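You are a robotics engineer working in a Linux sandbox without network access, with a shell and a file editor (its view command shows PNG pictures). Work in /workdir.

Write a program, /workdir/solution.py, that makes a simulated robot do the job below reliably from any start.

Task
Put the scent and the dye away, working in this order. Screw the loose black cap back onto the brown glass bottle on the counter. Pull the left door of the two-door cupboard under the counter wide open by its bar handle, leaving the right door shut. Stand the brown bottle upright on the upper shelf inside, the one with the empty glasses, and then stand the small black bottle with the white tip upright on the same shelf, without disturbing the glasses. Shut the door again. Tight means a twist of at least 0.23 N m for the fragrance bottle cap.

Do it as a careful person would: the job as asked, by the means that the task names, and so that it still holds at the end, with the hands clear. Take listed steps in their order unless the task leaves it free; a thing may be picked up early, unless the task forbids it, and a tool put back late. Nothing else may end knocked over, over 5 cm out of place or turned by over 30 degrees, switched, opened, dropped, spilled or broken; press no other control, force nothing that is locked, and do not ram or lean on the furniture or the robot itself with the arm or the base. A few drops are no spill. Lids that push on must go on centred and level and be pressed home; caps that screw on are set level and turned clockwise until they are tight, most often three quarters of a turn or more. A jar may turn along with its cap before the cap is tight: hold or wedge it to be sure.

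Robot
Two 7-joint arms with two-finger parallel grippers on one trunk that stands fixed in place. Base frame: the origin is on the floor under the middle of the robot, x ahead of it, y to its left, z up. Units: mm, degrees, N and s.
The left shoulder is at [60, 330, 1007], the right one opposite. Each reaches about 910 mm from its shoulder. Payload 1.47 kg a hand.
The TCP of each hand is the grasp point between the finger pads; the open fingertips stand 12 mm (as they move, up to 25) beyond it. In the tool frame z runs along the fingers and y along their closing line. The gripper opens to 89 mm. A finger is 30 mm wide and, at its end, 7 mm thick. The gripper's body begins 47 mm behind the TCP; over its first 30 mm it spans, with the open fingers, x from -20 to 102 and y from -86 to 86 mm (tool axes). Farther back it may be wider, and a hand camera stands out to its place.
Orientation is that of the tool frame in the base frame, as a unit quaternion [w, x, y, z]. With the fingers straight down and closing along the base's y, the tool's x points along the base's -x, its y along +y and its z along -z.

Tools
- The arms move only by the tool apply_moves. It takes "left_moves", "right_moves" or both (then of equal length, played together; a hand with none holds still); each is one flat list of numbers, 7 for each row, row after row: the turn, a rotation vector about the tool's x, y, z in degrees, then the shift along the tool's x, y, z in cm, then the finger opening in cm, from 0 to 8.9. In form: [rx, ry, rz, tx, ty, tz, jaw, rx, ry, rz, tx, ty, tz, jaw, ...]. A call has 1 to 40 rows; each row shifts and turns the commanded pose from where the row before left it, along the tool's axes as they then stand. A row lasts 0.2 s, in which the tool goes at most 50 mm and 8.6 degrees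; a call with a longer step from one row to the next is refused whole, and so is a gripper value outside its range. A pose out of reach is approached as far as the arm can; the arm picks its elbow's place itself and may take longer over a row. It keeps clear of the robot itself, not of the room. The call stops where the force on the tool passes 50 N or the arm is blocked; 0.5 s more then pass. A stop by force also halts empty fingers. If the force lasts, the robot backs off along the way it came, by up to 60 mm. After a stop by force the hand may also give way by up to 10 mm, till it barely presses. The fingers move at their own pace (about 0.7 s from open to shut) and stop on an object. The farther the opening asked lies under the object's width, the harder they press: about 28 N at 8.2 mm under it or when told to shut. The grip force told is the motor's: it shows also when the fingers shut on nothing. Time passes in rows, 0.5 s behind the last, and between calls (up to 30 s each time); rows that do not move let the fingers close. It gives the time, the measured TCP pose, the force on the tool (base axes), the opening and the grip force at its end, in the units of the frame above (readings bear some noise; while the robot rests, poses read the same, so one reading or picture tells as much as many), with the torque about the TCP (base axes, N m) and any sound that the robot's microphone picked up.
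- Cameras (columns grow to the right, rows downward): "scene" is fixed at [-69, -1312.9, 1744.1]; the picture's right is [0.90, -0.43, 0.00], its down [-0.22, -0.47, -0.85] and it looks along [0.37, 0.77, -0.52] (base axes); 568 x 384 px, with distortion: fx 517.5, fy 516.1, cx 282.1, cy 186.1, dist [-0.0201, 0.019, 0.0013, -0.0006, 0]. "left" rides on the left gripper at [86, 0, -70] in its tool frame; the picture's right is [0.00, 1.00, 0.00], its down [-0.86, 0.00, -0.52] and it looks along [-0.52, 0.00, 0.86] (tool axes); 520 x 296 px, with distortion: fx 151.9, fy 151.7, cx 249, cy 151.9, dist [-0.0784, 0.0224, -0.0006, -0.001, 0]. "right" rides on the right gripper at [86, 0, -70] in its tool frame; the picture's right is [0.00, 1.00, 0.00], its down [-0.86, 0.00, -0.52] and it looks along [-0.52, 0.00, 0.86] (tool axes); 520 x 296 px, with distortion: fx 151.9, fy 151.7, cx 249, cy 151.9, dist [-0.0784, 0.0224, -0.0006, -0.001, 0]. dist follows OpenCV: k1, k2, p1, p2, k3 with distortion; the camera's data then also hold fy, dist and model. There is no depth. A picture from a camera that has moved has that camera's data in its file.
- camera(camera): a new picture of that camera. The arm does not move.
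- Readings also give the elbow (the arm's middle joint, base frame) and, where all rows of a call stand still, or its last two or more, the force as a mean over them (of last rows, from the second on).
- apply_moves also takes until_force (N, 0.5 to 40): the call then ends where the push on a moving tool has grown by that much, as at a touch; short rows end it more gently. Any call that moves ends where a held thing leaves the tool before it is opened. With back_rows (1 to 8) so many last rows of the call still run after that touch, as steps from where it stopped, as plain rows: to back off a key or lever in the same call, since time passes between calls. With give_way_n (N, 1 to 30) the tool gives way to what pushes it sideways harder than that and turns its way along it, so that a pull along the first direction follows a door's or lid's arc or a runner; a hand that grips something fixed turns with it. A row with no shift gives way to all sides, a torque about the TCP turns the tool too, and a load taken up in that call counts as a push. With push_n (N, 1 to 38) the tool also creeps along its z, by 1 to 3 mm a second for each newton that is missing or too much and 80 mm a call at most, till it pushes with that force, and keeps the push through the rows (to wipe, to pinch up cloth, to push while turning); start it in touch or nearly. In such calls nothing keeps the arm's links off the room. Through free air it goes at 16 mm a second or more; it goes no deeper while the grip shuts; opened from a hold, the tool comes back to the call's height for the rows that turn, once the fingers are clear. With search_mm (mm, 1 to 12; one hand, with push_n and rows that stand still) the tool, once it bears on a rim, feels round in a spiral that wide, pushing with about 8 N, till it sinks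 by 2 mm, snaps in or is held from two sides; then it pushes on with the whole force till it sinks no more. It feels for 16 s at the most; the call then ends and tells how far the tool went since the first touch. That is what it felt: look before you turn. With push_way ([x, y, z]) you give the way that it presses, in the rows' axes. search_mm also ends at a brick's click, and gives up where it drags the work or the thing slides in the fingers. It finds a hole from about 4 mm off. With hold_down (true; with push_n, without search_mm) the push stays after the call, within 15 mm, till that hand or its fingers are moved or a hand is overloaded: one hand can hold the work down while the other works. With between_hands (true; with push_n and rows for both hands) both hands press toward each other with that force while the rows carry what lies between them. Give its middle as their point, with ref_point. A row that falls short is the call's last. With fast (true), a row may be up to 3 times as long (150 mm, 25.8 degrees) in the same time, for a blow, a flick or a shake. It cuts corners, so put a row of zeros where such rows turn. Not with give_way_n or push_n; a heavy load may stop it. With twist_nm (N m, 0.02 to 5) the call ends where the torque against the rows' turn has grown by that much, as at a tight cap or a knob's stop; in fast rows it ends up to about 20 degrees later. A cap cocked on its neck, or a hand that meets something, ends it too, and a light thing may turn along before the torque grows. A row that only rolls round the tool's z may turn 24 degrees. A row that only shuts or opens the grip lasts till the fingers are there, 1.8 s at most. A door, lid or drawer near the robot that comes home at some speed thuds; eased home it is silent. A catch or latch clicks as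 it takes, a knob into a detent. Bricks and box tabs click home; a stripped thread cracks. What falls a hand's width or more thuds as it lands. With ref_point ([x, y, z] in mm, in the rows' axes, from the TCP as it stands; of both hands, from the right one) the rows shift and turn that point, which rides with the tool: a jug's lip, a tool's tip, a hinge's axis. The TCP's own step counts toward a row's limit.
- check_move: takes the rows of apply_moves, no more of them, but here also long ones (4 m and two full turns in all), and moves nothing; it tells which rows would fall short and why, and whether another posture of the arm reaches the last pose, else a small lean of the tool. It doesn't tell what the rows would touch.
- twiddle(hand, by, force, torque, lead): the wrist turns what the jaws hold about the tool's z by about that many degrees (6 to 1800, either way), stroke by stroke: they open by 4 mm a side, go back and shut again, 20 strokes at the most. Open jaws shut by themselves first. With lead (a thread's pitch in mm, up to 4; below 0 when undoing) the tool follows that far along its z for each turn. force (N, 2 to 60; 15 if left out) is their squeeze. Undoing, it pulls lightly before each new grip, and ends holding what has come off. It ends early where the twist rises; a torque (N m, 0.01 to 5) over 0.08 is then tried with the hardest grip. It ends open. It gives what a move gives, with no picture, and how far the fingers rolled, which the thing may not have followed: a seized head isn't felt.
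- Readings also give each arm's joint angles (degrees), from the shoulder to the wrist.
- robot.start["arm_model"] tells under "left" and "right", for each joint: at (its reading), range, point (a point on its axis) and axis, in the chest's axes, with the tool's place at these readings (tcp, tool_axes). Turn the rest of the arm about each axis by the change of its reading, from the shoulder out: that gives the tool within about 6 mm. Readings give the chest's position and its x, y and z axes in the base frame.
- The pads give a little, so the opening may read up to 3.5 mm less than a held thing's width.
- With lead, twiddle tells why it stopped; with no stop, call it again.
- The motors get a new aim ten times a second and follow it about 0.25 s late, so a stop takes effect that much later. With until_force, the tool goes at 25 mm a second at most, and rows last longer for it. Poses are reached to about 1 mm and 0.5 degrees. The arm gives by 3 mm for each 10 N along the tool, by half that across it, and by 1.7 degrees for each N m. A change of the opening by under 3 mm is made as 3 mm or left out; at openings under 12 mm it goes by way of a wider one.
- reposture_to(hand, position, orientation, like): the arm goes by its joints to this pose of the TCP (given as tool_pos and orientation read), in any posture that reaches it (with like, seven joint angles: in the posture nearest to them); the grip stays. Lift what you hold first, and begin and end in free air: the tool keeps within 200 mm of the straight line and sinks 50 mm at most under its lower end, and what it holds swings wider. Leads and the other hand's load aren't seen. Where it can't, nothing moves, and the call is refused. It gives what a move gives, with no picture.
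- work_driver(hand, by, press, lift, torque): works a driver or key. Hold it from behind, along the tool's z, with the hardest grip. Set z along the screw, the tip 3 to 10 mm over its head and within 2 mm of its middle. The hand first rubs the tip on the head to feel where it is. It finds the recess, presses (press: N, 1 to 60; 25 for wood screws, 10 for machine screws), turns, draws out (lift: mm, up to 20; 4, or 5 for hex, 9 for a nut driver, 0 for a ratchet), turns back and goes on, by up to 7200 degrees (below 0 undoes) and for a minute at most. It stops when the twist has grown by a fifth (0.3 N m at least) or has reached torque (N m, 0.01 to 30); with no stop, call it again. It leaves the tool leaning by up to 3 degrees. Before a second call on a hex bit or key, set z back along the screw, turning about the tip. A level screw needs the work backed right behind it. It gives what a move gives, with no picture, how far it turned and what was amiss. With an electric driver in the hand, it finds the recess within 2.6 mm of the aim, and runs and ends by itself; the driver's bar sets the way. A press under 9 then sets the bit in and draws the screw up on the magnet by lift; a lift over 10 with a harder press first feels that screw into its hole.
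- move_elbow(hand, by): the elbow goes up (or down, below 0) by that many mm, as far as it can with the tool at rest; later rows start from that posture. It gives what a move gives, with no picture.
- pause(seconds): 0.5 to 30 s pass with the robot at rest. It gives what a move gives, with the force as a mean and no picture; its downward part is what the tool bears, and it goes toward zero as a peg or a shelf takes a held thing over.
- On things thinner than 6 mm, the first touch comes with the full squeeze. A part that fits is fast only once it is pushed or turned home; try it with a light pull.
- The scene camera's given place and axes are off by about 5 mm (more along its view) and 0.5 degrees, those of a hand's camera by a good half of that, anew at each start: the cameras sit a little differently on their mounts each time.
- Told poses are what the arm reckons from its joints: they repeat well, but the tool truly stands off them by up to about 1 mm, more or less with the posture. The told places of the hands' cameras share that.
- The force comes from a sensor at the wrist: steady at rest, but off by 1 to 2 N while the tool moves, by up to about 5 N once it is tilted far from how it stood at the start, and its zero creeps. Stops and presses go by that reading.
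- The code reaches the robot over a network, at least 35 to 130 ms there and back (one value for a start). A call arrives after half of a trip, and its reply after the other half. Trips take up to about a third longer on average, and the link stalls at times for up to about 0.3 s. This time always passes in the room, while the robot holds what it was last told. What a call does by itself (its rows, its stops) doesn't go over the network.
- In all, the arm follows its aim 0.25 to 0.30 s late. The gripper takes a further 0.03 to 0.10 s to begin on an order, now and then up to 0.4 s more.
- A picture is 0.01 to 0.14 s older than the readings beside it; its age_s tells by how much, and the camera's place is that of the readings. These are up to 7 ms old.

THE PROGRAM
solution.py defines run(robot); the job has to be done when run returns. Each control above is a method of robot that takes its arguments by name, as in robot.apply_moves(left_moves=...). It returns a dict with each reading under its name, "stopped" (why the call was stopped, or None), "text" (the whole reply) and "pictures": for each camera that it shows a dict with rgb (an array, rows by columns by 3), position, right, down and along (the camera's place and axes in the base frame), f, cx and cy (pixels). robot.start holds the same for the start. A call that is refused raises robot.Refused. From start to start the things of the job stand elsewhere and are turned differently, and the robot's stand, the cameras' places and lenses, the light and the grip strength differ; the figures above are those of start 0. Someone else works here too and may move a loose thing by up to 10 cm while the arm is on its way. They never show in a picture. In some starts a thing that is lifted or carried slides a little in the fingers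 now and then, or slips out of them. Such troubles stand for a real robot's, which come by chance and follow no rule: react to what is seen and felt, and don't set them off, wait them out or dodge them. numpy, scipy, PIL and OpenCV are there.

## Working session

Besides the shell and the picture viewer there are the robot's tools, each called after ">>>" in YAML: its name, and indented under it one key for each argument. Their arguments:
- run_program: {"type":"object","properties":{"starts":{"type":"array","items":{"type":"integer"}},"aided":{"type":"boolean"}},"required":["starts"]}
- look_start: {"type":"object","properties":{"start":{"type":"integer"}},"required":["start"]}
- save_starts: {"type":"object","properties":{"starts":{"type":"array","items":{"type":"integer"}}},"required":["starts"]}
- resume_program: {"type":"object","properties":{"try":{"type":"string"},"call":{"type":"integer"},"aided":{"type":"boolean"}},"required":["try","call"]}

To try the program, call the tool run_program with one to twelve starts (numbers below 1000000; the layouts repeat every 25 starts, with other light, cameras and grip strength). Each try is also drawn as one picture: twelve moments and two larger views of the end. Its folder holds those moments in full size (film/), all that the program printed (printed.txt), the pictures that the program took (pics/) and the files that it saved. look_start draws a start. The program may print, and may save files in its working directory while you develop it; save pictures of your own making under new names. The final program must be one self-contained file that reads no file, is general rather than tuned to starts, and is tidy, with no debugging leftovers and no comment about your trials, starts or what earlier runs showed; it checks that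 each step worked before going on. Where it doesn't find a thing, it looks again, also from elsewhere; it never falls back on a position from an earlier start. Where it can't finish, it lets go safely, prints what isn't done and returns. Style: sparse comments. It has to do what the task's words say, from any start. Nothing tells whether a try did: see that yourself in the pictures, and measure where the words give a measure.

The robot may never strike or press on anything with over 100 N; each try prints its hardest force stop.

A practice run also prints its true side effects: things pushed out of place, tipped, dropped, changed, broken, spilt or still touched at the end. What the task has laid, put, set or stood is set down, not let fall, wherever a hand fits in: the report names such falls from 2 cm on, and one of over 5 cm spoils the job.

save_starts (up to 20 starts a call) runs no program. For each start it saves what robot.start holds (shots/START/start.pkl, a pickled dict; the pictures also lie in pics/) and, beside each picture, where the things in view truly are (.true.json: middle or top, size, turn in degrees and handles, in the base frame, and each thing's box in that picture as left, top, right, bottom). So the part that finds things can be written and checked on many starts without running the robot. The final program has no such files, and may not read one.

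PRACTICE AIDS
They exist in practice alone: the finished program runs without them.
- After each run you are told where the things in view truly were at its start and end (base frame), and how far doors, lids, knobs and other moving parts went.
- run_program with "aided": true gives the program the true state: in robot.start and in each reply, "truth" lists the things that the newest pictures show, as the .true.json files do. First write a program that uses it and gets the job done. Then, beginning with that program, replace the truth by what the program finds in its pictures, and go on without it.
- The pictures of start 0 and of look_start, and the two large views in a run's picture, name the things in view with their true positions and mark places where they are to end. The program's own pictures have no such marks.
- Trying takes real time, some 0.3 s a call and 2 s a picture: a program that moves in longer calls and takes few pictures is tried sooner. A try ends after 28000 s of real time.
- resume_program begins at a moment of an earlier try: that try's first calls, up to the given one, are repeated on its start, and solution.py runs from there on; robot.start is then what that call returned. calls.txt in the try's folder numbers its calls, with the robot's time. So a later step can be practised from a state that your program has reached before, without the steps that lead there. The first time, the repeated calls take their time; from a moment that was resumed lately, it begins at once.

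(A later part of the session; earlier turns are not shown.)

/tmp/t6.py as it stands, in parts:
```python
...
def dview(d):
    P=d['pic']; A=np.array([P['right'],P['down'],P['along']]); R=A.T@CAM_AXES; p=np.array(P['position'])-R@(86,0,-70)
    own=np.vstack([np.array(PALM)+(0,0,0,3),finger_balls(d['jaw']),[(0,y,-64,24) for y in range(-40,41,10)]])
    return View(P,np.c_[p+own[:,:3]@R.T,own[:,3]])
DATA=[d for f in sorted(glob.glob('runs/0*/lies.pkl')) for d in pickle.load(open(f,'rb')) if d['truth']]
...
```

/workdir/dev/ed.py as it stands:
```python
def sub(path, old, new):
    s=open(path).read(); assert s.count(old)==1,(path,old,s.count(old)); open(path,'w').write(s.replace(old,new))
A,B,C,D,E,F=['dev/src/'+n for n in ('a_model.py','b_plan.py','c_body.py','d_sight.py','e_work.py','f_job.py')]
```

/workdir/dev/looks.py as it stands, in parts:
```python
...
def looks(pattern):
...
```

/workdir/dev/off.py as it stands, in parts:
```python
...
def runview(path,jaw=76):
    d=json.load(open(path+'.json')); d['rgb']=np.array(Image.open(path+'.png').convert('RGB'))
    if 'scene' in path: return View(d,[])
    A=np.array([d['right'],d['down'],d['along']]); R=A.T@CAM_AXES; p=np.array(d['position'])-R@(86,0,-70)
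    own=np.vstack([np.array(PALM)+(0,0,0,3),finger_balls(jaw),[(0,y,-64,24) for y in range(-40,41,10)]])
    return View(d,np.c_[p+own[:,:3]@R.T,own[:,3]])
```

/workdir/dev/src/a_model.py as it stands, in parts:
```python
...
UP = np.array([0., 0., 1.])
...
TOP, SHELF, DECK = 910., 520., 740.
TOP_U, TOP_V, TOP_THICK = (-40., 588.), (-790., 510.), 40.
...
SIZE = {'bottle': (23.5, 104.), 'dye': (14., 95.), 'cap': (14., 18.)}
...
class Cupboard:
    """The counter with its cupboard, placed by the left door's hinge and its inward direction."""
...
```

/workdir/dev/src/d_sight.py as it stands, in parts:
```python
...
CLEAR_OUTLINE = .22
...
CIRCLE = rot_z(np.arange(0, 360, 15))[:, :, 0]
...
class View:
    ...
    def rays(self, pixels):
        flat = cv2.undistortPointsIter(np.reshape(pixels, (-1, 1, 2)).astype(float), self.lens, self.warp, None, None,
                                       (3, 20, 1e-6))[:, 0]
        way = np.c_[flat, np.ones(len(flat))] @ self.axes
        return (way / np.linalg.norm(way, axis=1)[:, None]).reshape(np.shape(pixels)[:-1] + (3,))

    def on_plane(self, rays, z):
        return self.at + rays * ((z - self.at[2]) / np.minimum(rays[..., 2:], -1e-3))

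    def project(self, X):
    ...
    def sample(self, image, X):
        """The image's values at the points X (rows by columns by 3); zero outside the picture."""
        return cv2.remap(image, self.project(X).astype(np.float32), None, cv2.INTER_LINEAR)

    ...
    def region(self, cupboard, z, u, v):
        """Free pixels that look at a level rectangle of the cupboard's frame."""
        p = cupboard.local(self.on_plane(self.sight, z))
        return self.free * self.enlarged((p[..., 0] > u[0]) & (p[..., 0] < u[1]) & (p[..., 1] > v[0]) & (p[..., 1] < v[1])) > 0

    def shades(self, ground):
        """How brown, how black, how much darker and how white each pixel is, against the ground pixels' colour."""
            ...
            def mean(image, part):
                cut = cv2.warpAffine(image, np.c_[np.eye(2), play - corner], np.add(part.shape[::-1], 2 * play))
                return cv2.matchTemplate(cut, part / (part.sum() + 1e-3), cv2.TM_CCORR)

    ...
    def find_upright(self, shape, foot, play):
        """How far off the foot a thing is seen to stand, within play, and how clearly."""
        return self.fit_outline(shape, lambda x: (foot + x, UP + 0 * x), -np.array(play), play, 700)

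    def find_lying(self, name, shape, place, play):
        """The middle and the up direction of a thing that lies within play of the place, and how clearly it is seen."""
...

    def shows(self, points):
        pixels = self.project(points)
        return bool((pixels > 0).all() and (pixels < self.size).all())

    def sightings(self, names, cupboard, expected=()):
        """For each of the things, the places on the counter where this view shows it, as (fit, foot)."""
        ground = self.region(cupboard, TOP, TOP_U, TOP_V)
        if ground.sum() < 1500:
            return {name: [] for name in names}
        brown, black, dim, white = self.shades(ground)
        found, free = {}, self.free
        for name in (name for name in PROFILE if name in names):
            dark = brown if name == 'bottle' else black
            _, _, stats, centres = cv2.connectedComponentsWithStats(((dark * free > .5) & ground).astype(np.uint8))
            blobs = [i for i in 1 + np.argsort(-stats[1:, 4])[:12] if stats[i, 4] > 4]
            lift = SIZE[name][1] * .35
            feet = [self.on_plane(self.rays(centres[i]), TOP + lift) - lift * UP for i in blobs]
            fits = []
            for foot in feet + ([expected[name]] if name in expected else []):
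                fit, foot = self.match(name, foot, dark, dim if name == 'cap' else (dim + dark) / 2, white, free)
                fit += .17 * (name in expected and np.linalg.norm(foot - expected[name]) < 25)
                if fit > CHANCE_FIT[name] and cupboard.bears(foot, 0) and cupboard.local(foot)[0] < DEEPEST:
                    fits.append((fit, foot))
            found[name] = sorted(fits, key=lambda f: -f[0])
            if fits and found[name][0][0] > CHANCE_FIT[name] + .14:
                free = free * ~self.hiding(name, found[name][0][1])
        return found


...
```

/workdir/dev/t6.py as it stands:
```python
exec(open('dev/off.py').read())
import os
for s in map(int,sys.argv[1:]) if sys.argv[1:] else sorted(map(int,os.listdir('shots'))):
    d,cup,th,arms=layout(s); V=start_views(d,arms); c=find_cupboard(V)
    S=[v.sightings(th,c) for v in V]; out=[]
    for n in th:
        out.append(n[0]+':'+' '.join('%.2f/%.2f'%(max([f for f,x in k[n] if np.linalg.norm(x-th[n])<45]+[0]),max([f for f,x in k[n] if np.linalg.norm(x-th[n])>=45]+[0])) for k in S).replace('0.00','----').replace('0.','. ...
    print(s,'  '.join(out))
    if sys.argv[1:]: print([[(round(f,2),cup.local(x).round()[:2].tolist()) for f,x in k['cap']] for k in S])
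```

```bash
cd /workdir; sed -n 285,365p dev/src/f_job.py; cat dev/mock.py | head -150
```

```text
    def door_plans(self, planner, goal, jaw):
        """The plans of a hand that takes the door to the goal angle with ease, or else part of the way; and how far."""
        bar = self.cupboard.at(BAR_U, BAR_V, 0)
        hands = sorted(HANDS, key=lambda hand: self.reach_of(hand, bar) + 150 * (hand == 'left'))  # the door swings to the left
        for share in (1, .93, .75, .55, .35):
            for hand in hands:
                self.park(OTHER[hand])
                end = self.door + (goal - self.door) * share
                plans = planner(hand, end)
                if any(plan.cost < 3 or share < .5 for plan in plans):
                    self.body.jaw[hand] = jaw
                    return plans, end
        raise NoWay('no way was found to move the door')

    def see_handles(self, hand):
        """Place the cupboard exactly by its handles; tells whether they were about where thought."""
        seen = find_handles(self.view(hand), self.cupboard)
        if seen is None:
            raise Trouble('the handles were not seen')
        shift, self.cupboard = np.linalg.norm(seen.hinge - self.cupboard.hinge), seen
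        return shift < 12

    def feel_bar(self, hand):
        if not 7 < self.body.width(hand) < 17:
            raise Trouble('the bar is not in the fingers')

    def pull(self, hand, pull, end):
        """Grip the bar, which shows its place exactly, and take it round the hinge."""
        self.go(hand, [backed(self.bar_pose(self.door, pull, pull.first), 110)])
        for pitch, share in ((pull.first, pull.share), (pull.last, 1))[pull.first == pull.last:]:
            self.go(hand, [self.bar_pose(self.door, pull, pitch)], 22)
            aimed = self.body.pose(hand)
            self.body.grip(hand, 0)
            self.feel_bar(hand)
            self.cupboard.hinge += (self.body.pose(hand)[0] - aimed[0]) @ aimed[1][:, 1] * aimed[1][:, 1] * (1, 1, 0)
            last = self.door + (end - self.door) * share
            free = min(last, self.cupboard.widest(8))
            try:
                self.go(hand, [self.bar_pose(angle, pull, pitch) for angle in eased(self.door, free, int(12 + 8 * share))],
                        45, aimed=aimed)
                if free < last:
                    self.body.move(hand, [self.bar_pose(last, pull, pitch)], 3, until_force=4.)
            finally:
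                p, R = self.body.pose(hand)
                self.door = (bearing((BAR_U, BAR_V)) - bearing(self.cupboard.local(p + 6 * R[:, 2])) + 90) % 360 - 90
            self.feel_bar(hand)
            self.body.grip(hand, BAR_JAW)
        self.go(hand, [backed(self.body.pose(hand), 70)])

    def open_door(self):
        if not self.setbacks:
            self.cupboard = find_cupboard(self.views) or self.cupboard
        elif self.door and not isinstance(self.trouble, NoWay):
            self.shut_door()  # its angle is in doubt
        for _ in range(8):
            goal = min(self.cupboard.widest(-4), 88)
            if self.door > goal - 7:
                return
            plans, end = self.door_plans(self.pulling_plans, goal, BAR_JAW)
            plan = self.approach(plans, 'to the handle')
            if self.door or self.see_handles(plan.hand):
                self.pull(plan.hand, plan.tag, end)
        raise Trouble('the door did not open')

    def push_pose(self, door, push):
        """The pose in which the shut fingers' tips touch the door's face."""
        open_by = ramp(door, 5, 45)
        R = self.door_axes(door, push, push.last + (push.first - push.last) * open_by)
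        inward = rot_z(self.cupboard.yaw - door)[:, 0]
        reach = max(inward @ R @ (x, y, tip_reach(0)) for x in (-15, 15) for y in (-7, 7))
        return self.cupboard.at(0, push.v, 790 + 60 * open_by, door) - reach * inward, R

    def pushing_plans(self, hand, end):
        pushes = [Push(skew, follow, roll, first, last, v) for skew in (-30, 0, 30) for follow in (.4, 1) for roll in (0, 180)
                  for first in (30, 50, 70, 88) for last in (15, 38) for v in (-200, -290)]
        angles = np.r_[self.door + DOOR_DOUBT + 6, np.linspace(self.door, end, 10)]
        candidates = []
        for push in pushes:
            arc = [self.push_pose(angle, push) for angle in angles]
            candidates.append((0, push, arc + [backed(arc[-1], 90)]))
exec(open('dev/off.py').read())
import types, traceback, os
class Refused(Exception): pass
class Mock:
    """kinematic stand-in: least-norm arms, things attach to shut fingers"""
    Refused=Refused
    def __init__(s,start,jitter=0):
        s.d,s.cup,s.th,s.arms=layout(start); s.start=s.d
        rng=np.random.default_rng(start+1000*jitter)
        if jitter:
            for n in s.th:
                for k in range(50):
                    f=s.th[n]+np.r_[rng.uniform(-1,1,2)*80,0]
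                    if s.cup.bears(f,22) and all(np.linalg.norm(f-g)>62 for m,g in s.th.items() if m!=n) and s.cup.local(f)[0]<340: s.th[n]=f; break
        s.q={h:np.radians(s.d[h+'_joint angles']) for h in HANDS}; s.w={h:89. for h in HANDS}; s.held={h:None for h in HANDS}
        s.t=0; s.n=0; s.door=0; s.pics=0; s.notes=[]; s.capped=False; s.rep=0; s.maxdoor=0; s.gap=(99,0); s.lean=0
    def reply(s,stopped=None):
        r={'stopped':stopped,'text':'','time_s':round(s.t,1)}; s.n+=1
        for h in HANDS:
            (p,),(R,)=s.arms[h].poses(s.q[h]); x,y,z,w=Rotation.from_matrix(R).as_quat()
            r.update({h+'_tool_pos':p.round(1).tolist(),h+'_orientation':[w,x,y,z],h+'_joint angles':np.degrees(s.q[h]).round(1).tolist(),h+'_gripper_width':s.w[h],h+'_force':[0,0,s.fz(h)],h+'_wrist_torque':[0,0,getattr(s,'tq',0)],h+'_grip_force':0})
        return r
    def fz(s,h):
        if not(s.held[h] and s.held[h][0]=='cap' and np.linalg.norm((s.th['cap']-s.th['bottle'])[:2])<8): return 0
        z=s.th['cap'][2]-TOP-90
        if z<1.1: s.seated=True
        return 4 if z<-1.5 else -1.3 if z>1.5 and getattr(s,'seated',0) else 0
    def carry(s,h):
        (p,),(R,)=s.arms[h].poses(s.q[h])
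        g=Space(s.arms[h],s.w[h],s.cup.blocks()+s.cup.door_blocks(s.door,['bar','door']),Space(s.arms[OTHER[h]],s.w[OTHER[h]],[]).balls(s.q[OTHER[h]])).gaps(s.q[h])[0]
        s.gap=min(s.gap,(round(float(g[:2].min()),1),s.n,int(g[:2].argmin())))
        if s.held[h] and s.held[h][0]=='bar':
            s.door=(bearing((BAR_U, BAR_V)) - bearing(s.cup.local(p + 6 * R[:, 2])) + 90) % 360 - 90; s.maxdoor=max(s.maxdoor,s.door)
        elif not s.held[h] and s.w[h]==0:
            for x in (-15,15):
                t=s.cup.local(p+R@(x,0,24.2)); a=(-bearing(t))%360-90
                if t[2]<868 and 120<np.hypot(*t[:2])<385 and s.door-8<a<s.door: s.door=max(a,0); s.firm=a<-.5
        elif s.held[h]:
            s.th[s.held[h][0]]=p+R@s.held[h][1]; s.lean=max(s.lean,np.degrees(np.arccos(min(1,(R@s.held[h][2])[2]))))
    def apply_moves(s,left_moves=None,right_moves=None,until_force=None,twist_nm=None,push_n=None):
        h='left' if left_moves else 'right'; rows=np.reshape(left_moves or right_moves,(-1,7)); a=s.arms[h]
        (p,),(R,)=a.poses(s.q[h]); s.t+=.6; stop=None
        for r in rows:
            roll=not r[[0,1,3,4,5]].any()
            assert np.linalg.norm(r[3:6])<=5 and np.linalg.norm(r[:3])<=(24 if roll else 8.6) and 0<=r[6]<=8.9,r
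            p=p+R@r[3:6]*10; R=R@Rotation.from_rotvec(r[:3],degrees=True).as_matrix(); s.t+=.2
            q,miss=a.solve(s.q[h],p,R,6); s.q[h]=q[0]
            if miss[0]>3: s.notes.append(f'short{s.n}')
            if r[6]==0 and not s.held[h] and s.w[h]>0:
                s.t+=.5; s.w[h]=0
                for n,f in s.th.items():
                    if np.linalg.norm((p+24*R[:,2]*(n=='cap')-f)[:2])<14 and -5<p[2]-f[2]<125:
                        s.w[h]=28. if p[2]-f[2]>105 else 2*SIZE[n][0]-1; s.held[h]=(n,R.T@(f-p),R.T@UP)
                if np.linalg.norm((p+6*R[:,2]-s.cup.at(BAR_U,BAR_V,0,s.door))[:2])<10 and p[2]<840: s.w[h]=11.6; s.held[h]=('bar',)
            elif r[6]>0: s.held[h]=None; s.w[h]=r[6]*10; s.tq=0
            s.carry(h)
            if until_force and getattr(s,'firm',0): stop='force'; s.firm=0; break
            if until_force and s.held[h]:
                n=s.held[h][0]
                if n=='bar': hit=s.door>s.cup.widest(-1)
                else:
                    f=s.th[n]; hit=f[2]<(SHELF if f[2]<700 else TOP+90 if n=='cap' and np.linalg.norm((f-s.th['bottle'])[:2])<8 else TOP)+1
                if hit: stop='force'; break
        if push_n: s.th.pop('cap'); s.held[h]=None; s.capped=True
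        if twist_nm: stop='torque'; s.tq=.5
        return s.reply(stop)
    def reposture_to(s,hand,position,orientation,like):
        s.q[hand]=np.radians(like); s.t+=1.1; s.rep+=1; s.carry(hand); return s.reply()
    def pause(s,seconds): s.t+=seconds; return s.reply()
def survey(self,pictures=None):
    m=self.body.robot
    if not self.cupboard:
        V=start_views(m.d,m.arms); self.cupboard=Cupboard(*m.cup.hinge[:2],m.cup.yaw)
        self.clutter=[b for b in find_clutter(V,m.cup,layout(m.s)[2]) if distance_to(np.array(list(m.th.values()))+5*UP,[b]).min()>25]
    self.things.update({n:m.th[n].copy() for n in self.standing()})
def look(self,hand,wanted,again=True): self.body.robot.pics+=1; return True
def see(self,hand): self.body.robot.pics+=1; return True
Job.survey,Job.look,Job.see_handles=survey,look,see
find_cupboard=lambda v:None
SLIP=float(os.environ.get('S',0))
class Eye:
    def __init__(s,j,h): s.j,s.h=j,h; j.body.robot.pics+=1
    def find_upright(s,*a): return np.zeros(3),1.
    def fit_outline(s,*a):
        L,m=s.j.load[s.h],s.j.body.robot; x=getattr(L,'x',np.zeros(4))
        if RNG.random()<SLIP*(.3 if not hasattr(L,'x') else 1):
            x=x+(RNG.uniform(2,8),RNG.uniform(0,8)*(L.gripped[1][0]>.3),0,0); f,u=L.slid(x); m.held[s.h]=(L.name,f,u); m.carry(s.h); m.notes.append(f'slip{x[0]:.0f}/{x[1]:.0f}')
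        L.x=x; return x,1.
Job.view=lambda self,h,pictures=None: Eye(self,h)
_att=Job.attempt; _app=Job.approach; _fetch=Job.fetch
def attempt(self,action,*a):
    m=self.body.robot; t=m.t; r=_att(self,action,*a); m.notes.append(f'[{m.t-t:.0f}]'); return r
def approach(self,plans,purpose):
    m=self.body.robot; t=m.t; p=_app(self,plans,purpose)
    if VERB: print(f'   {p.hand} {purpose} n{len(plans)} cost {p.cost:.1f} lead {bool(p.lead)} dt {m.t-t:.0f} tag {np.round(p.tag) if p.tag is not None else ""} q {np.degrees(p.joints[0]).round()} #{m.n}')
    if p.cost>4: m.notes.append(f'{purpose}:{p.cost:.1f}')
    return p
def fetch(self,name,merit):
    _fetch(self,name,merit); self.body.robot.notes.append(f'fetch-{name}')
Job.attempt,Job.approach,Job.fetch=attempt,approach,fetch
VERB=os.environ.get('V'); JIT=int(os.environ.get('J',0))
for st in map(int,sys.argv[1:]):
    m=Mock(st,JIT); m.s=st; t=time.time()
    import io,contextlib
    buf=io.StringIO()
    try:
        with contextlib.redirect_stdout(sys.stdout if VERB else buf): run(m)
    except Exception: traceback.print_exc()
    print(st,buf.getvalue().replace('\n',' '),f'sim {m.t:.0f} calls {m.n} rep {m.rep} pics {m.pics} door {m.maxdoor:.0f}/{m.door:.0f} gap {m.gap} lean {m.lean:.0f} cpu {time.time()-t:.0f}',*m.notes[:22],flush=True)
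```

```bash
cd /workdir; cat /tmp/t6.py; cat dev/off.py; cat dev/looks.py; ls runs | tail -8; cat runs/039_start2/printed.txt | grep -v '   #' | head -60
```

```text
import sys
exec(open('dev/off.py').read())
def dview(d):
    P=d['pic']; A=np.array([P['right'],P['down'],P['along']]); R=A.T@CAM_AXES; p=np.array(P['position'])-R@(86,0,-70)
    own=np.vstack([np.array(PALM)+(0,0,0,3),finger_balls(d['jaw']),[(0,y,-64,24) for y in range(-40,41,10)]])
    return View(P,np.c_[p+own[:,:3]@R.T,own[:,3]])
DATA=[d for f in sorted(glob.glob('runs/0*/lies.pkl')) for d in pickle.load(open(f,'rb')) if d['truth']]
if __name__=='__main__':
  tiles=[]
  for d in DATA:
    v=dview(d); c=np.array(d['truth'][0]['centre']); x,y=v.project(c).astype(int); k=20 if d['name']=='cap' else 40
    im=np.pad(v.rgb,((60,60),(60,60),(0,0)))[y+60-k:y+60+k,x+60-k:x+60+k]
    im=cv2.resize(255*(im/255)**.55,(160,160),interpolation=cv2.INTER_CUBIC).clip(0,255).astype(np.uint8)
    face=d['up']@(v.at-c)/np.linalg.norm(v.at-c)
    cv2.putText(im,f"{d['truth'][0]['tilt']} {face:.2f}",(3,15),0,.5,(255,0,0),1); tiles.append(im)
  while len(tiles)%9: tiles.append(0*tiles[0])
  Image.fromarray(np.vstack([np.hstack(tiles[i:i+9]) for i in range(0,len(tiles),9)])).save('/tmp/m.png')
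import pickle, json, time, sys, glob
for f in sorted(glob.glob('dev/src/[a-z]_*.py')): exec(open(f).read())
np.set_printoptions(precision=1,suppress=True,linewidth=200)
def layout(s):
    d=pickle.load(open(f'shots/{s}/start.pkl','rb')); T={}
    for c in ['scene','right','left']:
        for t in json.load(open(f'shots/{s}/pics/000_{c}.true.json'))['things']: T.setdefault(t['name'],t)
    door=T['left wax counter cupboard door']; piv=np.array(door['pivot']); h=np.array(door['handles'][0])
    yaw=round((bearing(h-piv)-bearing([BAR_U,BAR_V])+180)%360-180)
    cup=Cupboard(piv[0],piv[1],yaw)
    th={'bottle':np.r_[T['lemon fragrance bottle']['centre'][:2],TOP],'dye':np.r_[T['dye bottle']['centre'][:2],TOP],'cap':cup.at(87,-399,TOP)}
    arms={h:Arm(d['arm_model'][h],np.array(d['chest position'])) for h in HANDS}
    return d,cup,th,arms

def start_views(d,arms):
    balls=np.vstack([Space(arms[h],d[h+'_gripper_width'],[]).balls(np.radians(d[h+'_joint angles'])) for h in HANDS])
    for h in HANDS:
        p,R=arms[h].poses(np.radians(d[h+'_joint angles'])); balls=np.vstack([balls]+[[*(p[0]+R[0]@(0,y,-64)),24] for y in range(-40,41,10)])
    return [View(d['pictures'][c],balls) for c in ('scene','left','right')]

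from PIL import Image
CAM_AXES=np.array([[0,1,0],[-.856,0,-.517],[-.517,0,.856]])
def runview(path,jaw=76):
    d=json.load(open(path+'.json')); d['rgb']=np.array(Image.open(path+'.png').convert('RGB'))
    if 'scene' in path: return View(d,[])
    A=np.array([d['right'],d['down'],d['along']]); R=A.T@CAM_AXES; p=np.array(d['position'])-R@(86,0,-70)
    own=np.vstack([np.array(PALM)+(0,0,0,3),finger_balls(jaw),[(0,y,-64,24) for y in range(-40,41,10)]])
    return View(d,np.c_[p+own[:,:3]@R.T,own[:,3]])
import re, glob, sys, os
exec(open('dev/off.py').read())
def looks(pattern):
    out=[]
    for run in sorted(glob.glob(pattern)):
        if not os.path.exists(run+'/log.txt'): continue
        pics=sorted(p[:-4] for p in glob.glob(run+'/pics/*.png') if not os.path.basename(p).startswith('000'))
        lines=open(run+'/log.txt').read().split('\n'); k=-1; cup=None; capped=False; jaw=76
        for i,l in enumerate(lines):
            m=re.search(r' w([\d.]+)/',l)
            if m: jaw=float(m.group(1))
            if l.startswith('   survey (array'):
                v=[float(x) for x in re.findall(r'-?\d+\.\d*',l)[:4]]; cup=Cupboard(v[0],v[1],v[3])
            if 'push_n' in l: capped=True
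            if l.startswith('    true ') and not l.startswith('    true 0'):
                k+=1
                T={a:(np.array(eval(b),float),float(c) if c!='None' else 0) for a,b,c in re.findall(r'([BCD])(\[.*?\])/([\w.]+)',l)}
                nxt=lines[i+1]
                out.append(dict(run=run,pic=pics[k],T=T,cup=cup,capped=capped,jaw=jaw,next=nxt,line=i))
    return out
if __name__=='__main__':
    L=looks('runs/03[67]_start*'); rows=[]
    for d in L:
        m=re.match(r'   look \d+ (\w+) (.*)',d['next'])
        if not m or m.group(1)=='cap': continue
        name=m.group(1); est=eval(m.group(2)).get(name); key='B' if name=='bottle' else 'D'
        if key not in d['T'] or est is None: continue
        v=runview(d['pic'],d['jaw']); true=d['T'][key][0][:2]; foot=np.r_[est,TOP]
        shape='open bottle' if name=='bottle' and not d['capped'] else name
        x,share=v.find_upright(shape,foot,(14,14,1))
        rows.append((name,np.linalg.norm(foot-v.at),np.linalg.norm(foot[:2]-true),np.linalg.norm((foot+x)[:2]-true),share,-v.axes[2,2],d['pic']))
    pickle.dump(rows,open('/tmp/looks.pkl','wb'))
    for name in ('bottle','dye'):
        for lo,hi in ((0,240),(240,300),(300,600)):
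            r=np.array([x[1:6] for x in rows if x[0]==name and lo<x[1]<=hi])
            if len(r): print(name,lo,hi,len(r),'match',np.percentile(r[:,1],[50,90,100]),'outline',np.percentile(r[:,2],[50,90,100]),'share',np.percentile(r[:,3],[0,10,50]).round(2).tolist())
    for x in sorted(rows,key=lambda x:-x[3])[:10]: print(x[0],np.round(x[1:6],2).tolist(),x[6])
037_start42
037_start44
037_start46
037_start48
037_start55
038_start3
039_start14
039_start2
   survey (array([573.3, 225.4,   0. ]), -0.2) {'bottle': [556.1, 41.9], 'dye': [717.6, 72.7], 'cap': [657.2, -173.4]}
  > left to park the left hand n293 cost 0.3 lead True tag  q [  24.  -33.  -16.   97.  -10.  115. -124.] dev 0.3
  > right to the cap n257 cost -0.2 lead True tag [ 5. 90.] q [ 36.  38. -41.  53.  24.  96.  -0.] dev 1.5
  > right to the cap n271 cost -0.3 lead True tag [145.  90.] q [  24.   34.  -18.   53.   10.   94. -134.] dev 1.5
  > right to the cap n253 cost 0.9 lead True tag [85. 62.] q [ 15.  23. -20.  75.  36.  84. -93.] dev 1.5
state cap ([660.0, -170.0, 919.0], 0, -90.0) [0. 0. 1.]
  > right to the cap n244 cost 1.1 lead True tag [-1.  1.  0.] q [  46.   16.  -21.   86.  -22.   71. -103.] dev 1.5
  > right to set the cap down n298 cost 1.7 lead True tag [ 592. -245.  910.] q [ 59.  -2. -34. 136. -92.  47. 126.] dev 6.5
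  > right to the cap n272 cost -0.3 lead True tag [ 9. 90.] q [ 55.  19. -57.  84.  16.  86. -11.] dev 1.7
  > right to the cap n274 cost -0.5 lead True tag [-101.   90.] q [ 66.  32. -79.  83.  31.  91.  90.] dev 0.5
  > right to the cap n254 cost 0.8 lead True tag [-71.  62.] q [ 88.  36. -85.  90.   9.  79.  76.] dev 1.1
state cap ([592.0, -245.0, 924.0], 90, 60.0) [-0.9  0.5  0. ]
  > right to the cap n45 cost 8.0 lead False tag [-1.  0.  0.] q [  49.  -11.  -25.  117.  -32.   59. -113.] dev 2.1
  > right to set the cap down n285 cost 1.9 lead True tag [ 592. -245.  910.] q [  41.   -4.  -44.  137.   95.   40. -127.] dev 3.2
  > right to the cap n271 cost -0.3 lead True tag [-1. 90.] q [ 6. 12.  3. 84. -1. 84. 10.] dev 0.8
  > right to the cap n275 cost -0.6 lead True tag [39. 90.] q [  4.  12.   6.  84.  -1.  84. -29.] dev 0.4
  > right to the cap n256 cost 0.8 lead True tag [79. 62.] q [-10.   6.   2.  97.  29.  77. -93.] dev 0.3
state cap ([592.0, -243.0, 919.0], 0, 1.0) [ 0. -0.  1.]
  > right to the cap n251 cost 1.0 lead True tag [-1.  1.  0.] q [   7.   -3.   17.  109.  -28.   67. -101.] dev 0.4
  > right to set the cap down n304 cost 1.5 lead True tag [ 592. -245.  910.] q [ -3.  -2.  27. 136. -91.  45. 126.] dev 1.6
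  > right to the cap n270 cost -0.4 lead True tag [-61.  90.] q [ 2. 13.  9. 84. -2. 84. 71.] dev 0.4
  > right to the cap n267 cost -0.6 lead True tag [-81.  90.] q [ 3. 13.  7. 84. -2. 84. 91.] dev 0.2
  > right to the cap n257 cost 0.8 lead True tag [-71.  62.] q [ 16.  12.  11.  89. -30.  85. 103.] dev 0.6
state cap ([593.0, -245.0, 924.0], 90, -120.0) [-0.9  0.5  0. ]
  > right to the cap n57 cost 1.2 lead True tag [-1.  0.  0.] q [ 19. -20.  14. 137. -69.  52. 105.] dev 0.3
Traceback (most recent call last):
  File "solution.py", line 2002, in run
    new = job.tip('cap', c, want); up = new if k != 1 else -new
  File "solution.py", line 1415, in tip
    self.put_on_counter(hand, lambda feet: np.linalg.norm(feet - middle, axis=-1) / 400
    ~~~~~~~~~~~~~~~~~~~^^^^^^^^^^^^^^^^^^^^^^^^^^^^^^^^^^^^^^^^^^^^^^^^^^^^^^^^^^^^^^^^
  File "solution.py", line 1332, in put_on_counter
    self.set_down(hand, lambda: self.setting_plans(hand, load, R, spots, turns))
    ~~~~~~~~~~~~~^^^^^^^^^^^^^^^^^^^^^^^^^^^^^^^^^^^^^^^^^^^^^^^^^^^^^^^^^^^^^^^
  File "solution.py", line 1268, in set_down
    plan = self.approach(planner(), f'to set the {load.name} down')
  File "solution.py", line 1945, in _approach2
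    p = _approach(self, plans, purpose)
  File "solution.py", line 1119, in approach
    self.go(plan.hand, thinned([self.body.pose(plan.hand)] + plan.lead), 45)
    ~~~~~~~^^^^^^^^^^^^^^^^^^^^^^^^^^^^^^^^^^^^^^^^^^^^^^^^^^^^^^^^^^^^^^^^^
  File "solution.py", line 1141, in go
    raise Trouble(f"the {hand} hand was stopped ({self.body.now['stopped']})")
<run_path>.Trouble: the right hand was stopped (stopped in row 10 (right hand): the held thing left the tool; the commanded pose is now the measured one)
```

```bash
cd /workdir; python3 /tmp/t6.py
```

```text
(no output)
```

View /tmp/m.png

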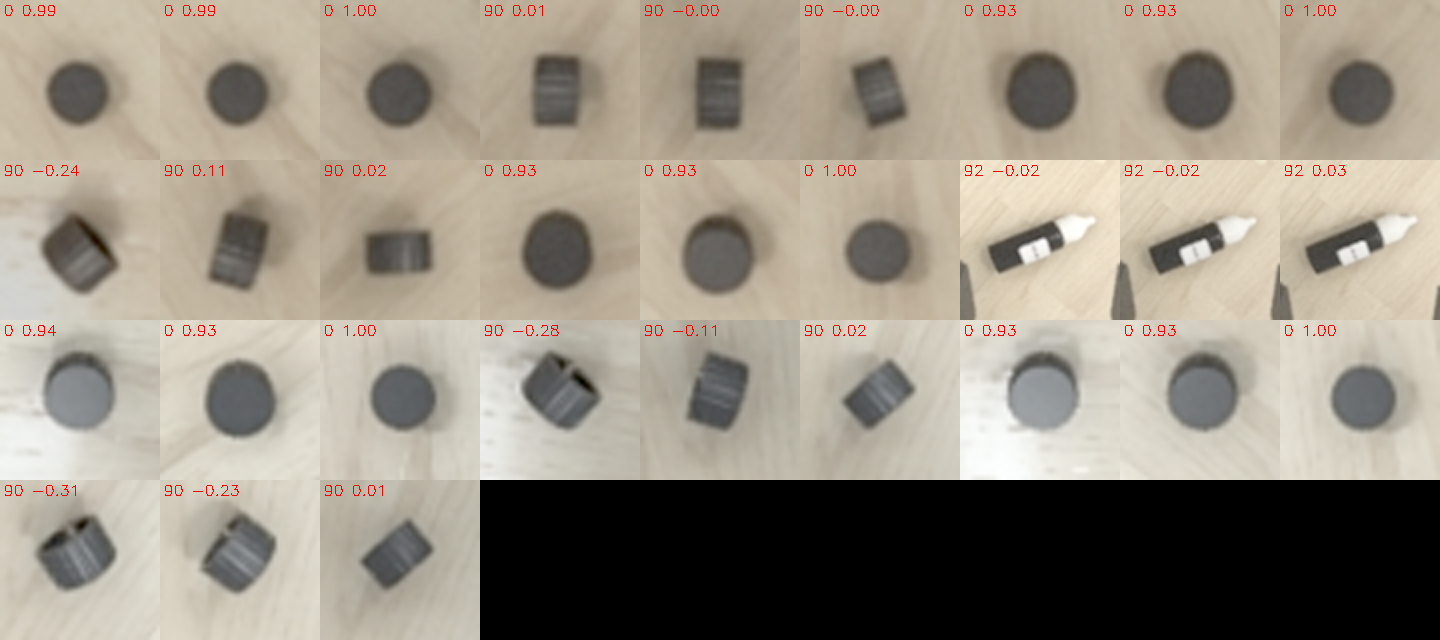

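```bash
cd /workdir; cat > /tmp/t7.py <<'E'
exec(open('dev/looks.py').read().split("if __name__")[0])
L=looks('runs/037_start30')
tiles=[]
for d in L:
    if 'C' in d['T'] and 'scene' not in d['pic']:
        c,t=d['T']['C']; v=runview(d['pic'],d['jaw'])
        dist=np.linalg.norm(c-v.at)
        if not v.shows(c) or dist>420 or c[2]>925: continue
        x,y=v.project(c).astype(int); k=20
        im=np.pad(v.rgb,((60,60),(60,60),(0,0)))[y+60-k:y+60+k,x+60-k:x+60+k]
        im=cv2.resize(255*(im/255)**.55,(160,160),interpolation=cv2.INTER_CUBIC).clip(0,255).astype(np.uint8)
        cv2.putText(im,f"{t:.0f} {dist:.0f} {(v.at-c)[2]/dist:.2f}",(3,15),0,.5,(255,0,0),1); tiles.append(im)
while len(tiles)%9: tiles.append(0*tiles[0])
Image.fromarray(np.vstack([np.hstack(tiles[i:i+9]) for i in range(0,len(tiles),9)])).save('/tmp/m.png')
E
python3 /tmp/t7.py; grep -v '^   #' runs/037_start30/log.txt | grep -v '   fit\|  true' | head -50
```

```text
   survey (array([447.6, 571.7,   0. ]), 45.2) {'bottle': [791.4, 563.3], 'dye': [706.0, 616.2], 'cap': [795.9, 350.3]}
  > right to park the right hand n293 cost 0.3 lead True tag  q [ 21. -33. -15.  97.  -9. 115. -85.] dev 0.9
  > left to the bottle n226 cost 2.3 lead False tag [68. 28.] q [ 28.  39. -44.  76. -39.  49.  86.] dev 2.1
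   look 7 bottle {'bottle': [792.3, 555.6], 'dye': [706.0, 616.2], 'cap': [795.9, 350.3]}
   look 9 bottle {'bottle': [792.2, 554.0], 'dye': [706.0, 616.2], 'cap': [795.9, 350.3]}
  > left to set the bottle down n307 cost 4.4 lead True tag [671. 442. 910.] q [ 43.  43. -49.  87. -34.  66. 106.] dev 0.6
  > left to the cap n254 cost 1.4 lead True tag [32. 62.] q [ 23.  28. -25.  73.  -4.  57.  36.] dev 0.5
   look 24 cap {'dye': [706.0, 616.2], 'cap': [796.7, 347.3], 'bottle': [671.0, 442.1]}
Trouble: the left hand was stopped (stopped in row 18 (left hand): the held thing left the tool; the commanded pose is now the measured one).
   survey (array([447.6, 571.7,   0. ]), 45.2) {'dye': [706.8, 610.7], 'bottle': [668.8, 444.0], 'cap': [558.2, 558.9]}
  > left to the bottle n228 cost 1.5 lead True tag -90 q [  4.  38. -30.  47.  18.  98.  57.] dev 0.8
   look 35 bottle {'dye': [706.8, 610.7], 'bottle': [666.7, 437.6], 'cap': [558.2, 558.9]}
  > left to the cap n215 cost 1.1 lead True tag -90 q [  7.  18. -40.  81.  11.  85.  58.] dev 1.5
   look 44 cap {'dye': [706.8, 610.7], 'bottle': [666.6, 437.5], 'cap': [558.4, 558.4]}
  > left to the neck n124 cost 0.7 lead True tag 0.0 q [ 15.  39. -48.  55.  28.  96. 157.] dev 0.6
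   look 53 bottle {'dye': [706.8, 610.7], 'bottle': [670.2, 434.3]}
Trouble: the cap did not sink onto the neck.
  > left to set the cap down n317 cost 6.4 lead True tag [543. 653. 910.] q [  2.  29. -46.  88.  21.  72. 103.] dev 1.1
   survey (array([447.6, 571.7,   0. ]), 45.2) {'dye': [709.9, 607.5], 'bottle': [669.7, 463.7], 'cap': [543.4, 651.3]}
  > left to the bottle n229 cost 1.4 lead True tag 90 q [  4.  42. -38.  43.  25. 101. 128.] dev 1.6
   look 114 bottle {'dye': [709.9, 607.5], 'bottle': [672.3, 429.3], 'cap': [543.4, 651.3]}
  > left to the bottle n223 cost 1.4 lead True tag -90 q [ -3.  36. -13.  47.   8.  97. -27.] dev 2.3
   look 116 bottle {'dye': [709.9, 607.5], 'bottle': [664.2, 439.5], 'cap': [543.4, 651.3]}
  > left to the cap n233 cost 1.0 lead True tag 90 q [ -3.  28. -45.  70.  19.  90. 105.] dev 1.5
   look 125 cap {'dye': [709.9, 607.5], 'bottle': [663.2, 439.0], 'cap': [543.2, 650.2]}
Trouble: the left hand was stopped (stopped in row 6 (left hand): the held thing left the tool; the commanded pose is now the measured one).
   survey (array([447.6, 571.7,   0. ]), 45.2) {'dye': [713.4, 640.1], 'bottle': [660.4, 439.1], 'cap': [599.3, 547.2]}
  > left to the bottle n230 cost 2.2 lead False tag 90 q [-15.  32.   8.  53.  -4.  95. 112.] dev 0.4
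   look 147 bottle {'dye': [713.4, 640.1], 'bottle': [664.2, 432.0], 'cap': [599.3, 547.2]}
  > left to the cap n213 cost 1.2 lead True tag 90 q [-30.  23.  12.  70.  -4.  88.  56.] dev 1.1
   look 156 cap {'dye': [707.1, 609.0], 'bottle': [664.1, 432.3], 'cap': [599.6, 545.6]}
  > left to the cap n213 cost 0.9 lead True tag -90 q [-29.  23.  11.  70.  -4.  88.  56.] dev 0.1
   look 158 cap {'dye': [707.1, 609.0], 'bottle': [664.1, 432.3], 'cap': [599.8, 545.4]}
Trouble: the left hand was stopped (stopped in row 3 (left hand): the held thing left the tool; the commanded pose is now the measured one).
   survey (array([447.6, 571.7,   0. ]), 45.2) {'dye': [710.9, 609.6], 'bottle': [666.7, 429.8], 'cap': [602.0, 544.2]}
  > left to the bottle n221 cost 1.3 lead True tag 90 q [-16.  34.  14.  51.  -8.  96.  54.] dev 1.9
   look 171 bottle {'dye': [710.9, 609.6], 'bottle': [660.4, 429.2], 'cap': [602.0, 544.2]}
  > left to the cap n199 cost 2.1 lead False tag -90 q [-47.  26.  37.  69. -15.  89.  62.] dev 4.0
   look 186 cap {'dye': [710.9, 609.6], 'bottle': [659.3, 429.3], 'cap': [599.0, 545.0]}
  > left to the neck n113 cost 1.4 lead True tag 31.0 q [-26.  32.  28.  60. -14.  91. 102.] dev 0.7
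   look 195 bottle {'dye': [710.9, 609.6], 'bottle': [658.1, 421.2]}
Trouble: the cap did not sink onto the neck.
  > left to set the cap down n344 cost 6.2 lead True tag [511. 537. 910.] q [-38.   6.  14. 111.  -1.  63. 131.] dev 1.6
   survey (array([447.6, 571.7,   0. ]), 45.2) {'dye': [707.6, 613.5], 'bottle': [662.6, 428.2], 'cap': [512.9, 535.9]}
  > left to the bottle n209 cost 1.3 lead True tag 90 q [-21.  33.  22.  53. -12.  95.  86.] dev 1.7
   look 256 bottle {'dye': [707.6, 613.5], 'bottle': [657.3, 423.0], 'cap': [512.9, 535.9]}
  > left to the cap n239 cost 1.1 lead True tag 90 q [-41.   4.  18.  95.  -1.  82. 111.] dev 1.1
   look 265 cap {'dye': [707.6, 613.5], 'bottle': [656.8, 423.5], 'cap': [511.9, 534.8]}
  > left to the neck n124 cost 1.0 lead True tag 62.0 q [-25.  30.  26.  62. -13.  91.  82.] dev 1.6
   look 274 bottle {'dye': [707.6, 613.5], 'bottle': [653.8, 416.7]}
```

View /tmp/m.png

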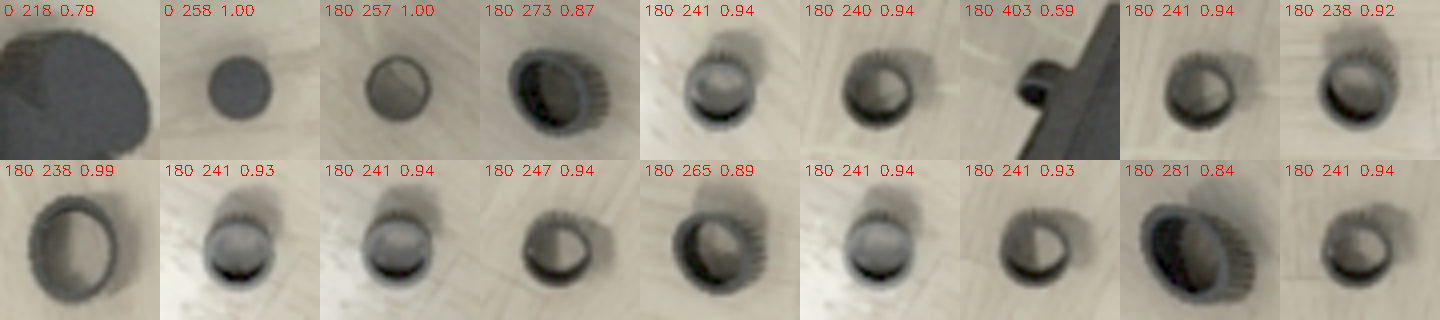

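```bash
cd /workdir; cat > /tmp/e.py <<'E'
exec(open('dev/ed.py').read())
sub(D, '''    def shows(self, points):''', '''    def find_lie(self, name, shape, place, cupboard):
        """The middle and the up direction of a thing that has come down near the place, or None."""
        radius, height = SIZE[name]
        ground = self.region(cupboard, TOP, TOP_U, TOP_V)
        dark = self.shades(ground)[name != 'bottle']
        found = []
        for foot in self.blobs(dark * self.free, ground, radius):
            if np.linalg.norm(foot - place) < 250:
                off, share = self.find_upright(shape, foot, (height / 2, height / 2, 1))
                found += [(foot + off + height / 2 * UP, UP, share), self.find_lying(name, shape, foot, height / 3)]
        middle, up, share = max(found, key=lambda lie: lie[2], default=(0, 0, 0))
        if share < CLEAR_OUTLINE:
            return None
        if name == 'cap' and up[2]:
            face = self.sample(np.log(self.rgb.mean(2) + 10), middle + 9 * UP + np.arange(2, 11, 2)[:, None, None] * CIRCLE)
            self.uneven = np.ptp(np.percentile(face, (5, 95)))
        self.all = found
        return middle, up

    def blobs(self, dark, ground, height):
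        """The places on the counter under the largest dark patches, which are taken to lie at that height."""
        _, _, stats, centres = cv2.connectedComponentsWithStats(((dark > .5) & ground).astype(np.uint8))
        return [self.on_plane(self.rays(centres[i]), TOP + height) - height * UP
                for i in 1 + np.argsort(-stats[1:, 4])[:12] if stats[i, 4] > 4]

    def shows(self, points):''')
sub(D, '''            _, _, stats, centres = cv2.connectedComponentsWithStats(((dark * free > .5) & ground).astype(np.uint8))
            blobs = [i for i in 1 + np.argsort(-stats[1:, 4])[:12] if stats[i, 4] > 4]
            lift = SIZE[name][1] * .35
            feet = [self.on_plane(self.rays(centres[i]), TOP + lift) - lift * UP for i in blobs]
            fits = []
            for foot in feet + ([expected[name]] if name in expected else []):''', '''            fits = []
            for foot in self.blobs(dark * free, ground, SIZE[name][1] * .35) + ([expected[name]] if name in expected else []):''')
E
python3 /tmp/e.py; cat > /tmp/t8.py <<'E'
import sys; sys.argv=['x']
exec(open('/tmp/t6.py').read().split("if __name__")[0])
exec(open('dev/looks.py').read().split("if __name__")[0])
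cases=[(d['name'],dview(d),np.array(d['truth'][0]['centre'],float),d['truth'][0]['tilt'],Cupboard(*d['cup'])) for d in DATA]
L=[d for d in looks('runs/037_start30') if 'C' in d['T'] and d['next'].startswith('   look') and ' cap {' in d['next']]
L+=[d for d in looks('runs/036_start*') if 'C' in d['T'] and d['next'].startswith('   look') and ' cap {' in d['next']]
for d in L: cases.append(('cap',runview(d['pic'],d['jaw']),d['T']['C'][0],d['T']['C'][1],d['cup']))
for name,v,c,tilt,cup in cases:
    t=time.time(); v.uneven=-1
    r=v.find_lie(name,name,np.r_[c[:2],TOP],cup)
    near=[(round(float(s),2)) for m,u,s in getattr(v,'all',[]) if np.linalg.norm(m-c)<30]
    far=max([float(s) for m,u,s in getattr(v,'all',[]) if np.linalg.norm(m-c)>=30],default=0)
    print(name,tilt,r and (r[0]-c,r[1]),near,'far %.2f'%far,'uneven %.2f'%v.uneven,'%.1fs'%(time.time()-t))
E
export OMP_NUM_THREADS=1 OPENBLAS_NUM_THREADS=1; python3 /tmp/t8.py
```

```text
cap 0 (array([-4.4, -1.9,  0.2]), array([0., 0., 1.])) [0.87, 0.4] far 0.36 uneven 0.10 1.6s
cap 0 (array([-4.4, -2. , -0.9]), array([0., 0., 1.])) [0.88, 0.41] far 0.37 uneven 0.11 1.1s
cap 0 (array([-4.3, -1.1,  0. ]), array([0., 0., 1.])) [0.87, 0.36] far 0.40 uneven 0.15 2.5s
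cap 90 (array([-0.2, -4.3,  0. ]), array([0.9, 0.4, 0. ])) [0.45, 0.73] far 0.00 uneven -1.00 0.4s
cap 90 (array([-0.1,  3.4,  0. ]), array([-0.8, -0.6,  0. ])) [0.35, 0.72] far 0.00 uneven -1.00 0.4s
cap 90 (array([1. , 4.5, 0. ]), array([-0.9, -0.5,  0. ])) [0.49, 0.73] far 0.00 uneven -1.00 0.4s
cap 0 (array([1.4, 0.1, 0.8]), array([0., 0., 1.])) [0.77, 0.48] far 0.00 uneven 0.10 0.4s
cap 0 (array([ 2. , -0. , -0.8]), array([0., 0., 1.])) [0.78, 0.45] far 0.00 uneven 0.07 0.4s
cap 0 (array([-1.1,  3.6,  0.2]), array([0., 0., 1.])) [0.87, 0.37] far 0.00 uneven 0.14 0.4s
cap 90 (array([-3.9,  0.7,  0. ]), array([-0.7,  0.7,  0. ])) [0.66, 0.67] far 0.00 uneven -1.00 0.4s
cap 90 (array([-3.8, -2. ,  0. ]), array([-0.7,  0.7,  0. ])) [0.41, 0.76] far 0.00 uneven -1.00 0.4s
cap 90 (array([-1. ,  3.9,  0. ]), array([ 0.7, -0.7,  0. ])) [0.49, 0.74] far 0.00 uneven -1.00 0.4s
cap 0 (array([ 0.3, -2.7, -0.2]), array([0., 0., 1.])) [0.79, 0.47] far 0.00 uneven 0.07 0.4s
cap 0 (array([-2.8,  0.8,  1. ]), array([0., 0., 1.])) [0.74, 0.48] far 0.00 uneven 0.10 0.4s
cap 0 (array([-2.9, -3.2,  0. ]), array([0., 0., 1.])) [0.85, 0.39] far 0.35 uneven 0.11 0.7s
dye 92 (array([ 0.1, -2.2,  1. ]), array([-0.5, -0.9,  0. ])) [0.6] far 0.30 uneven -1.00 1.6s
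dye 92 (array([-1.1, -3.1,  1. ]), array([-0.5, -0.9,  0. ])) [0.6] far 0.28 uneven -1.00 2.2s
dye 92 (array([-0.5, -2.7,  1. ]), array([-0.5, -0.9,  0. ])) [0.6] far 0.28 uneven -1.00 2.7s
cap 0 (array([6.2, 1.5, 0. ]), array([0., 0., 1.])) [0.73, 0.46] far 0.30 uneven 0.19 2.0s
cap 0 (array([-3.8,  0.6, -1. ]), array([0., 0., 1.])) [0.8, 0.49] far 0.37 uneven 0.07 1.7s
cap 0 (array([ 0.2,  2.4, -0.2]), array([0., 0., 1.])) [0.89, 0.39] far 0.24 uneven 0.11 1.7s
cap 90 (array([ 4.6,  1. , -5.4]), array([0., 0., 1.])) [0.65, 0.63] far 0.24 uneven 0.73 1.4s
cap 90 (array([ 1.7, -4.8,  0. ]), array([-0.9,  0.5,  0. ])) [0.39, 0.77] far 0.30 uneven -1.00 1.9s
cap 90 (array([ 4. , -2.7,  0. ]), array([ 0.9, -0.5,  0. ])) [0.51, 0.76] far 0.36 uneven -1.00 1.6s
cap 0 (array([ 6.9,  0.4, -0.3]), array([0., 0., 1.])) [0.73, 0.47] far 0.28 uneven 0.17 1.0s
cap 0 (array([ 5. ,  4.1, -0.4]), array([0., 0., 1.])) [0.77, 0.47] far 0.33 uneven 0.16 1.9s
cap 0 (array([ 0.1,  2. , -0.7]), array([0., 0., 1.])) [0.88, 0.35] far 0.24 uneven 0.11 2.4s
cap 90 (array([ 4.3, -3.4,  0. ]), array([ 0.9, -0.5,  0. ])) [0.63, 0.67] far 0.34 uneven -1.00 2.4s
cap 90 (array([ 4.3, -4.6,  0. ]), array([-0.9,  0.4,  0. ])) [0.57, 0.6] far 0.35 uneven -1.00 2.1s
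cap 90 (array([ 4.5, -3.1,  0. ]), array([ 0.9, -0.5,  0. ])) [0.46, 0.72] far 0.35 uneven -1.00 2.7s
cap 0.0 (array([-2.3, -0. ,  0.4]), array([0., 0., 1.])) [0.88, 0.37] far 0.52 uneven 0.14 2.8s
cap 180.0 (array([-1.7,  1.3,  1. ]), array([0., 0., 1.])) [0.62, 0.45] far 0.40 uneven 1.36 1.8s
cap 180.0 (array([ 0.3, -2.5, -0.9]), array([0., 0., 1.])) [0.75, 0.45] far 0.38 uneven 1.52 2.2s
cap 180.0 (array([-0.9,  2.3,  1. ]), array([0., 0., 1.])) [0.65, 0.42] far 0.45 uneven 1.03 2.2s
cap 180.0 (array([-0.7,  2.2,  0.6]), array([0., 0., 1.])) [0.63, 0.45] far 0.43 uneven 0.95 2.2s
cap 180.0 (array([-0.5,  1.9,  1. ]), array([0., 0., 1.])) [0.61, 0.41] far 0.35 uneven 0.98 1.8s
cap 180.0 (array([-1. , -2.3, -0.6]), array([0., 0., 1.])) [0.7, 0.46] far 0.53 uneven 1.71 2.3s
cap 0.0 (array([ 4.4,  2.9, -0.2]), array([0., 0., 1.])) [0.86, 0.4] far 0.53 uneven 0.14 3.7s
cap 0.0 (array([3.2, 7. , 1. ]), array([0., 0., 1.])) [0.71, 0.49] far 0.47 uneven 0.18 1.8s
cap 0.0 (array([ 3.7,  2.7, -0.1]), array([0., 0., 1.])) [0.74, 0.48] far 0.53 uneven 0.16 1.3s
cap 0.0 (array([-3.4, -0.1,  0.7]), array([0., 0., 1.])) [0.83, 0.39] far 0.34 uneven 0.16 2.8s
cap 0.0 (array([0.2, 1.9, 0.6]), array([0., 0., 1.])) [0.73, 0.49] far 0.32 uneven 0.15 1.4s
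cap 0.0 (array([-0.7,  0.9, -0.3]), array([0., 0., 1.])) [0.79, 0.36] far 0.58 uneven 0.19 2.3s
cap 0.0 (array([-1.9,  0.6, -0.9]), array([0., 0., 1.])) [0.77, 0.48] far 0.41 uneven 0.08 2.1s
cap 0.0 (array([ 2.1,  0.2, -0.7]), array([0., 0., 1.])) [0.73, 0.48] far 0.46 uneven 0.22 2.3s
cap 0.0 (array([ 0.5, -1.4, -0.9]), array([0., 0., 1.])) [0.84, 0.39] far 0.36 uneven 0.12 2.9s
cap 0.0 (array([-0. , -1.7, -0. ]), array([0., 0., 1.])) [0.72, 0.47] far 0.32 uneven 0.17 1.0s
cap 0.0 (array([ 0.3,  2.9, -0.9]), array([0., 0., 1.])) [0.81, 0.41] far 0.29 uneven 0.14 2.4s
cap 0.0 (array([ 1.6,  5. , -0.4]), array([0., 0., 1.])) [0.75, 0.44] far 0.35 uneven 0.13 4.1s
cap 0.0 (array([ 3.1,  2.5, -0.2]), array([0., 0., 1.])) [0.86, 0.42] far 0.61 uneven 0.18 2.7s
cap 0.0 (array([ 4.5, -2.9,  0.8]), array([0., 0., 1.])) [0.75, 0.47] far 0.40 uneven 0.14 2.7s
cap 0.0 (array([-0.2, -1.2,  0.4]), array([0., 0., 1.])) [0.8, 0.41] far 0.14 uneven 0.15 0.8s
cap 0.0 (array([ 3. , -1.3,  0.9]), array([0., 0., 1.])) [0.71, 0.37] far 0.42 uneven 0.27 1.4s
cap 0.0 (array([ 2.6, -2.6,  0.3]), array([0., 0., 1.])) [0.78, 0.45] far 0.36 uneven 0.17 2.9s
cap 0.0 (array([1.4, 1. , 0.7]), array([0., 0., 1.])) [0.87, 0.43] far 0.40 uneven 0.21 3.5s
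cap 0.0 (array([1.5, 0.9, 0.9]), array([0., 0., 1.])) [0.87, 0.41] far 0.37 uneven 0.19 3.4s
cap 0.0 (array([ 2.3, -3.9,  0.8]), array([0., 0., 1.])) [0.76, 0.5] far 0.48 uneven 0.14 2.9s
cap 0.0 (array([0.2, 1. , 0.7]), array([0., 0., 1.])) [0.87, 0.43] far 0.40 uneven 0.17 1.1s
cap 0.0 (array([ 1.2, -1.7, -0.1]), array([0., 0., 1.])) [0.79, 0.47] far 0.25 uneven 0.09 2.4s
cap 0.0 (array([ 0.4, -0.7, -0.4]), array([0., 0., 1.])) [0.91, 0.35] far 0.23 uneven 0.11 1.1s
cap 0.0 (array([ 1.9, -4.1,  1. ]), array([0., 0., 1.])) [0.77, 0.45] far 0.46 uneven 0.10 0.8s
```

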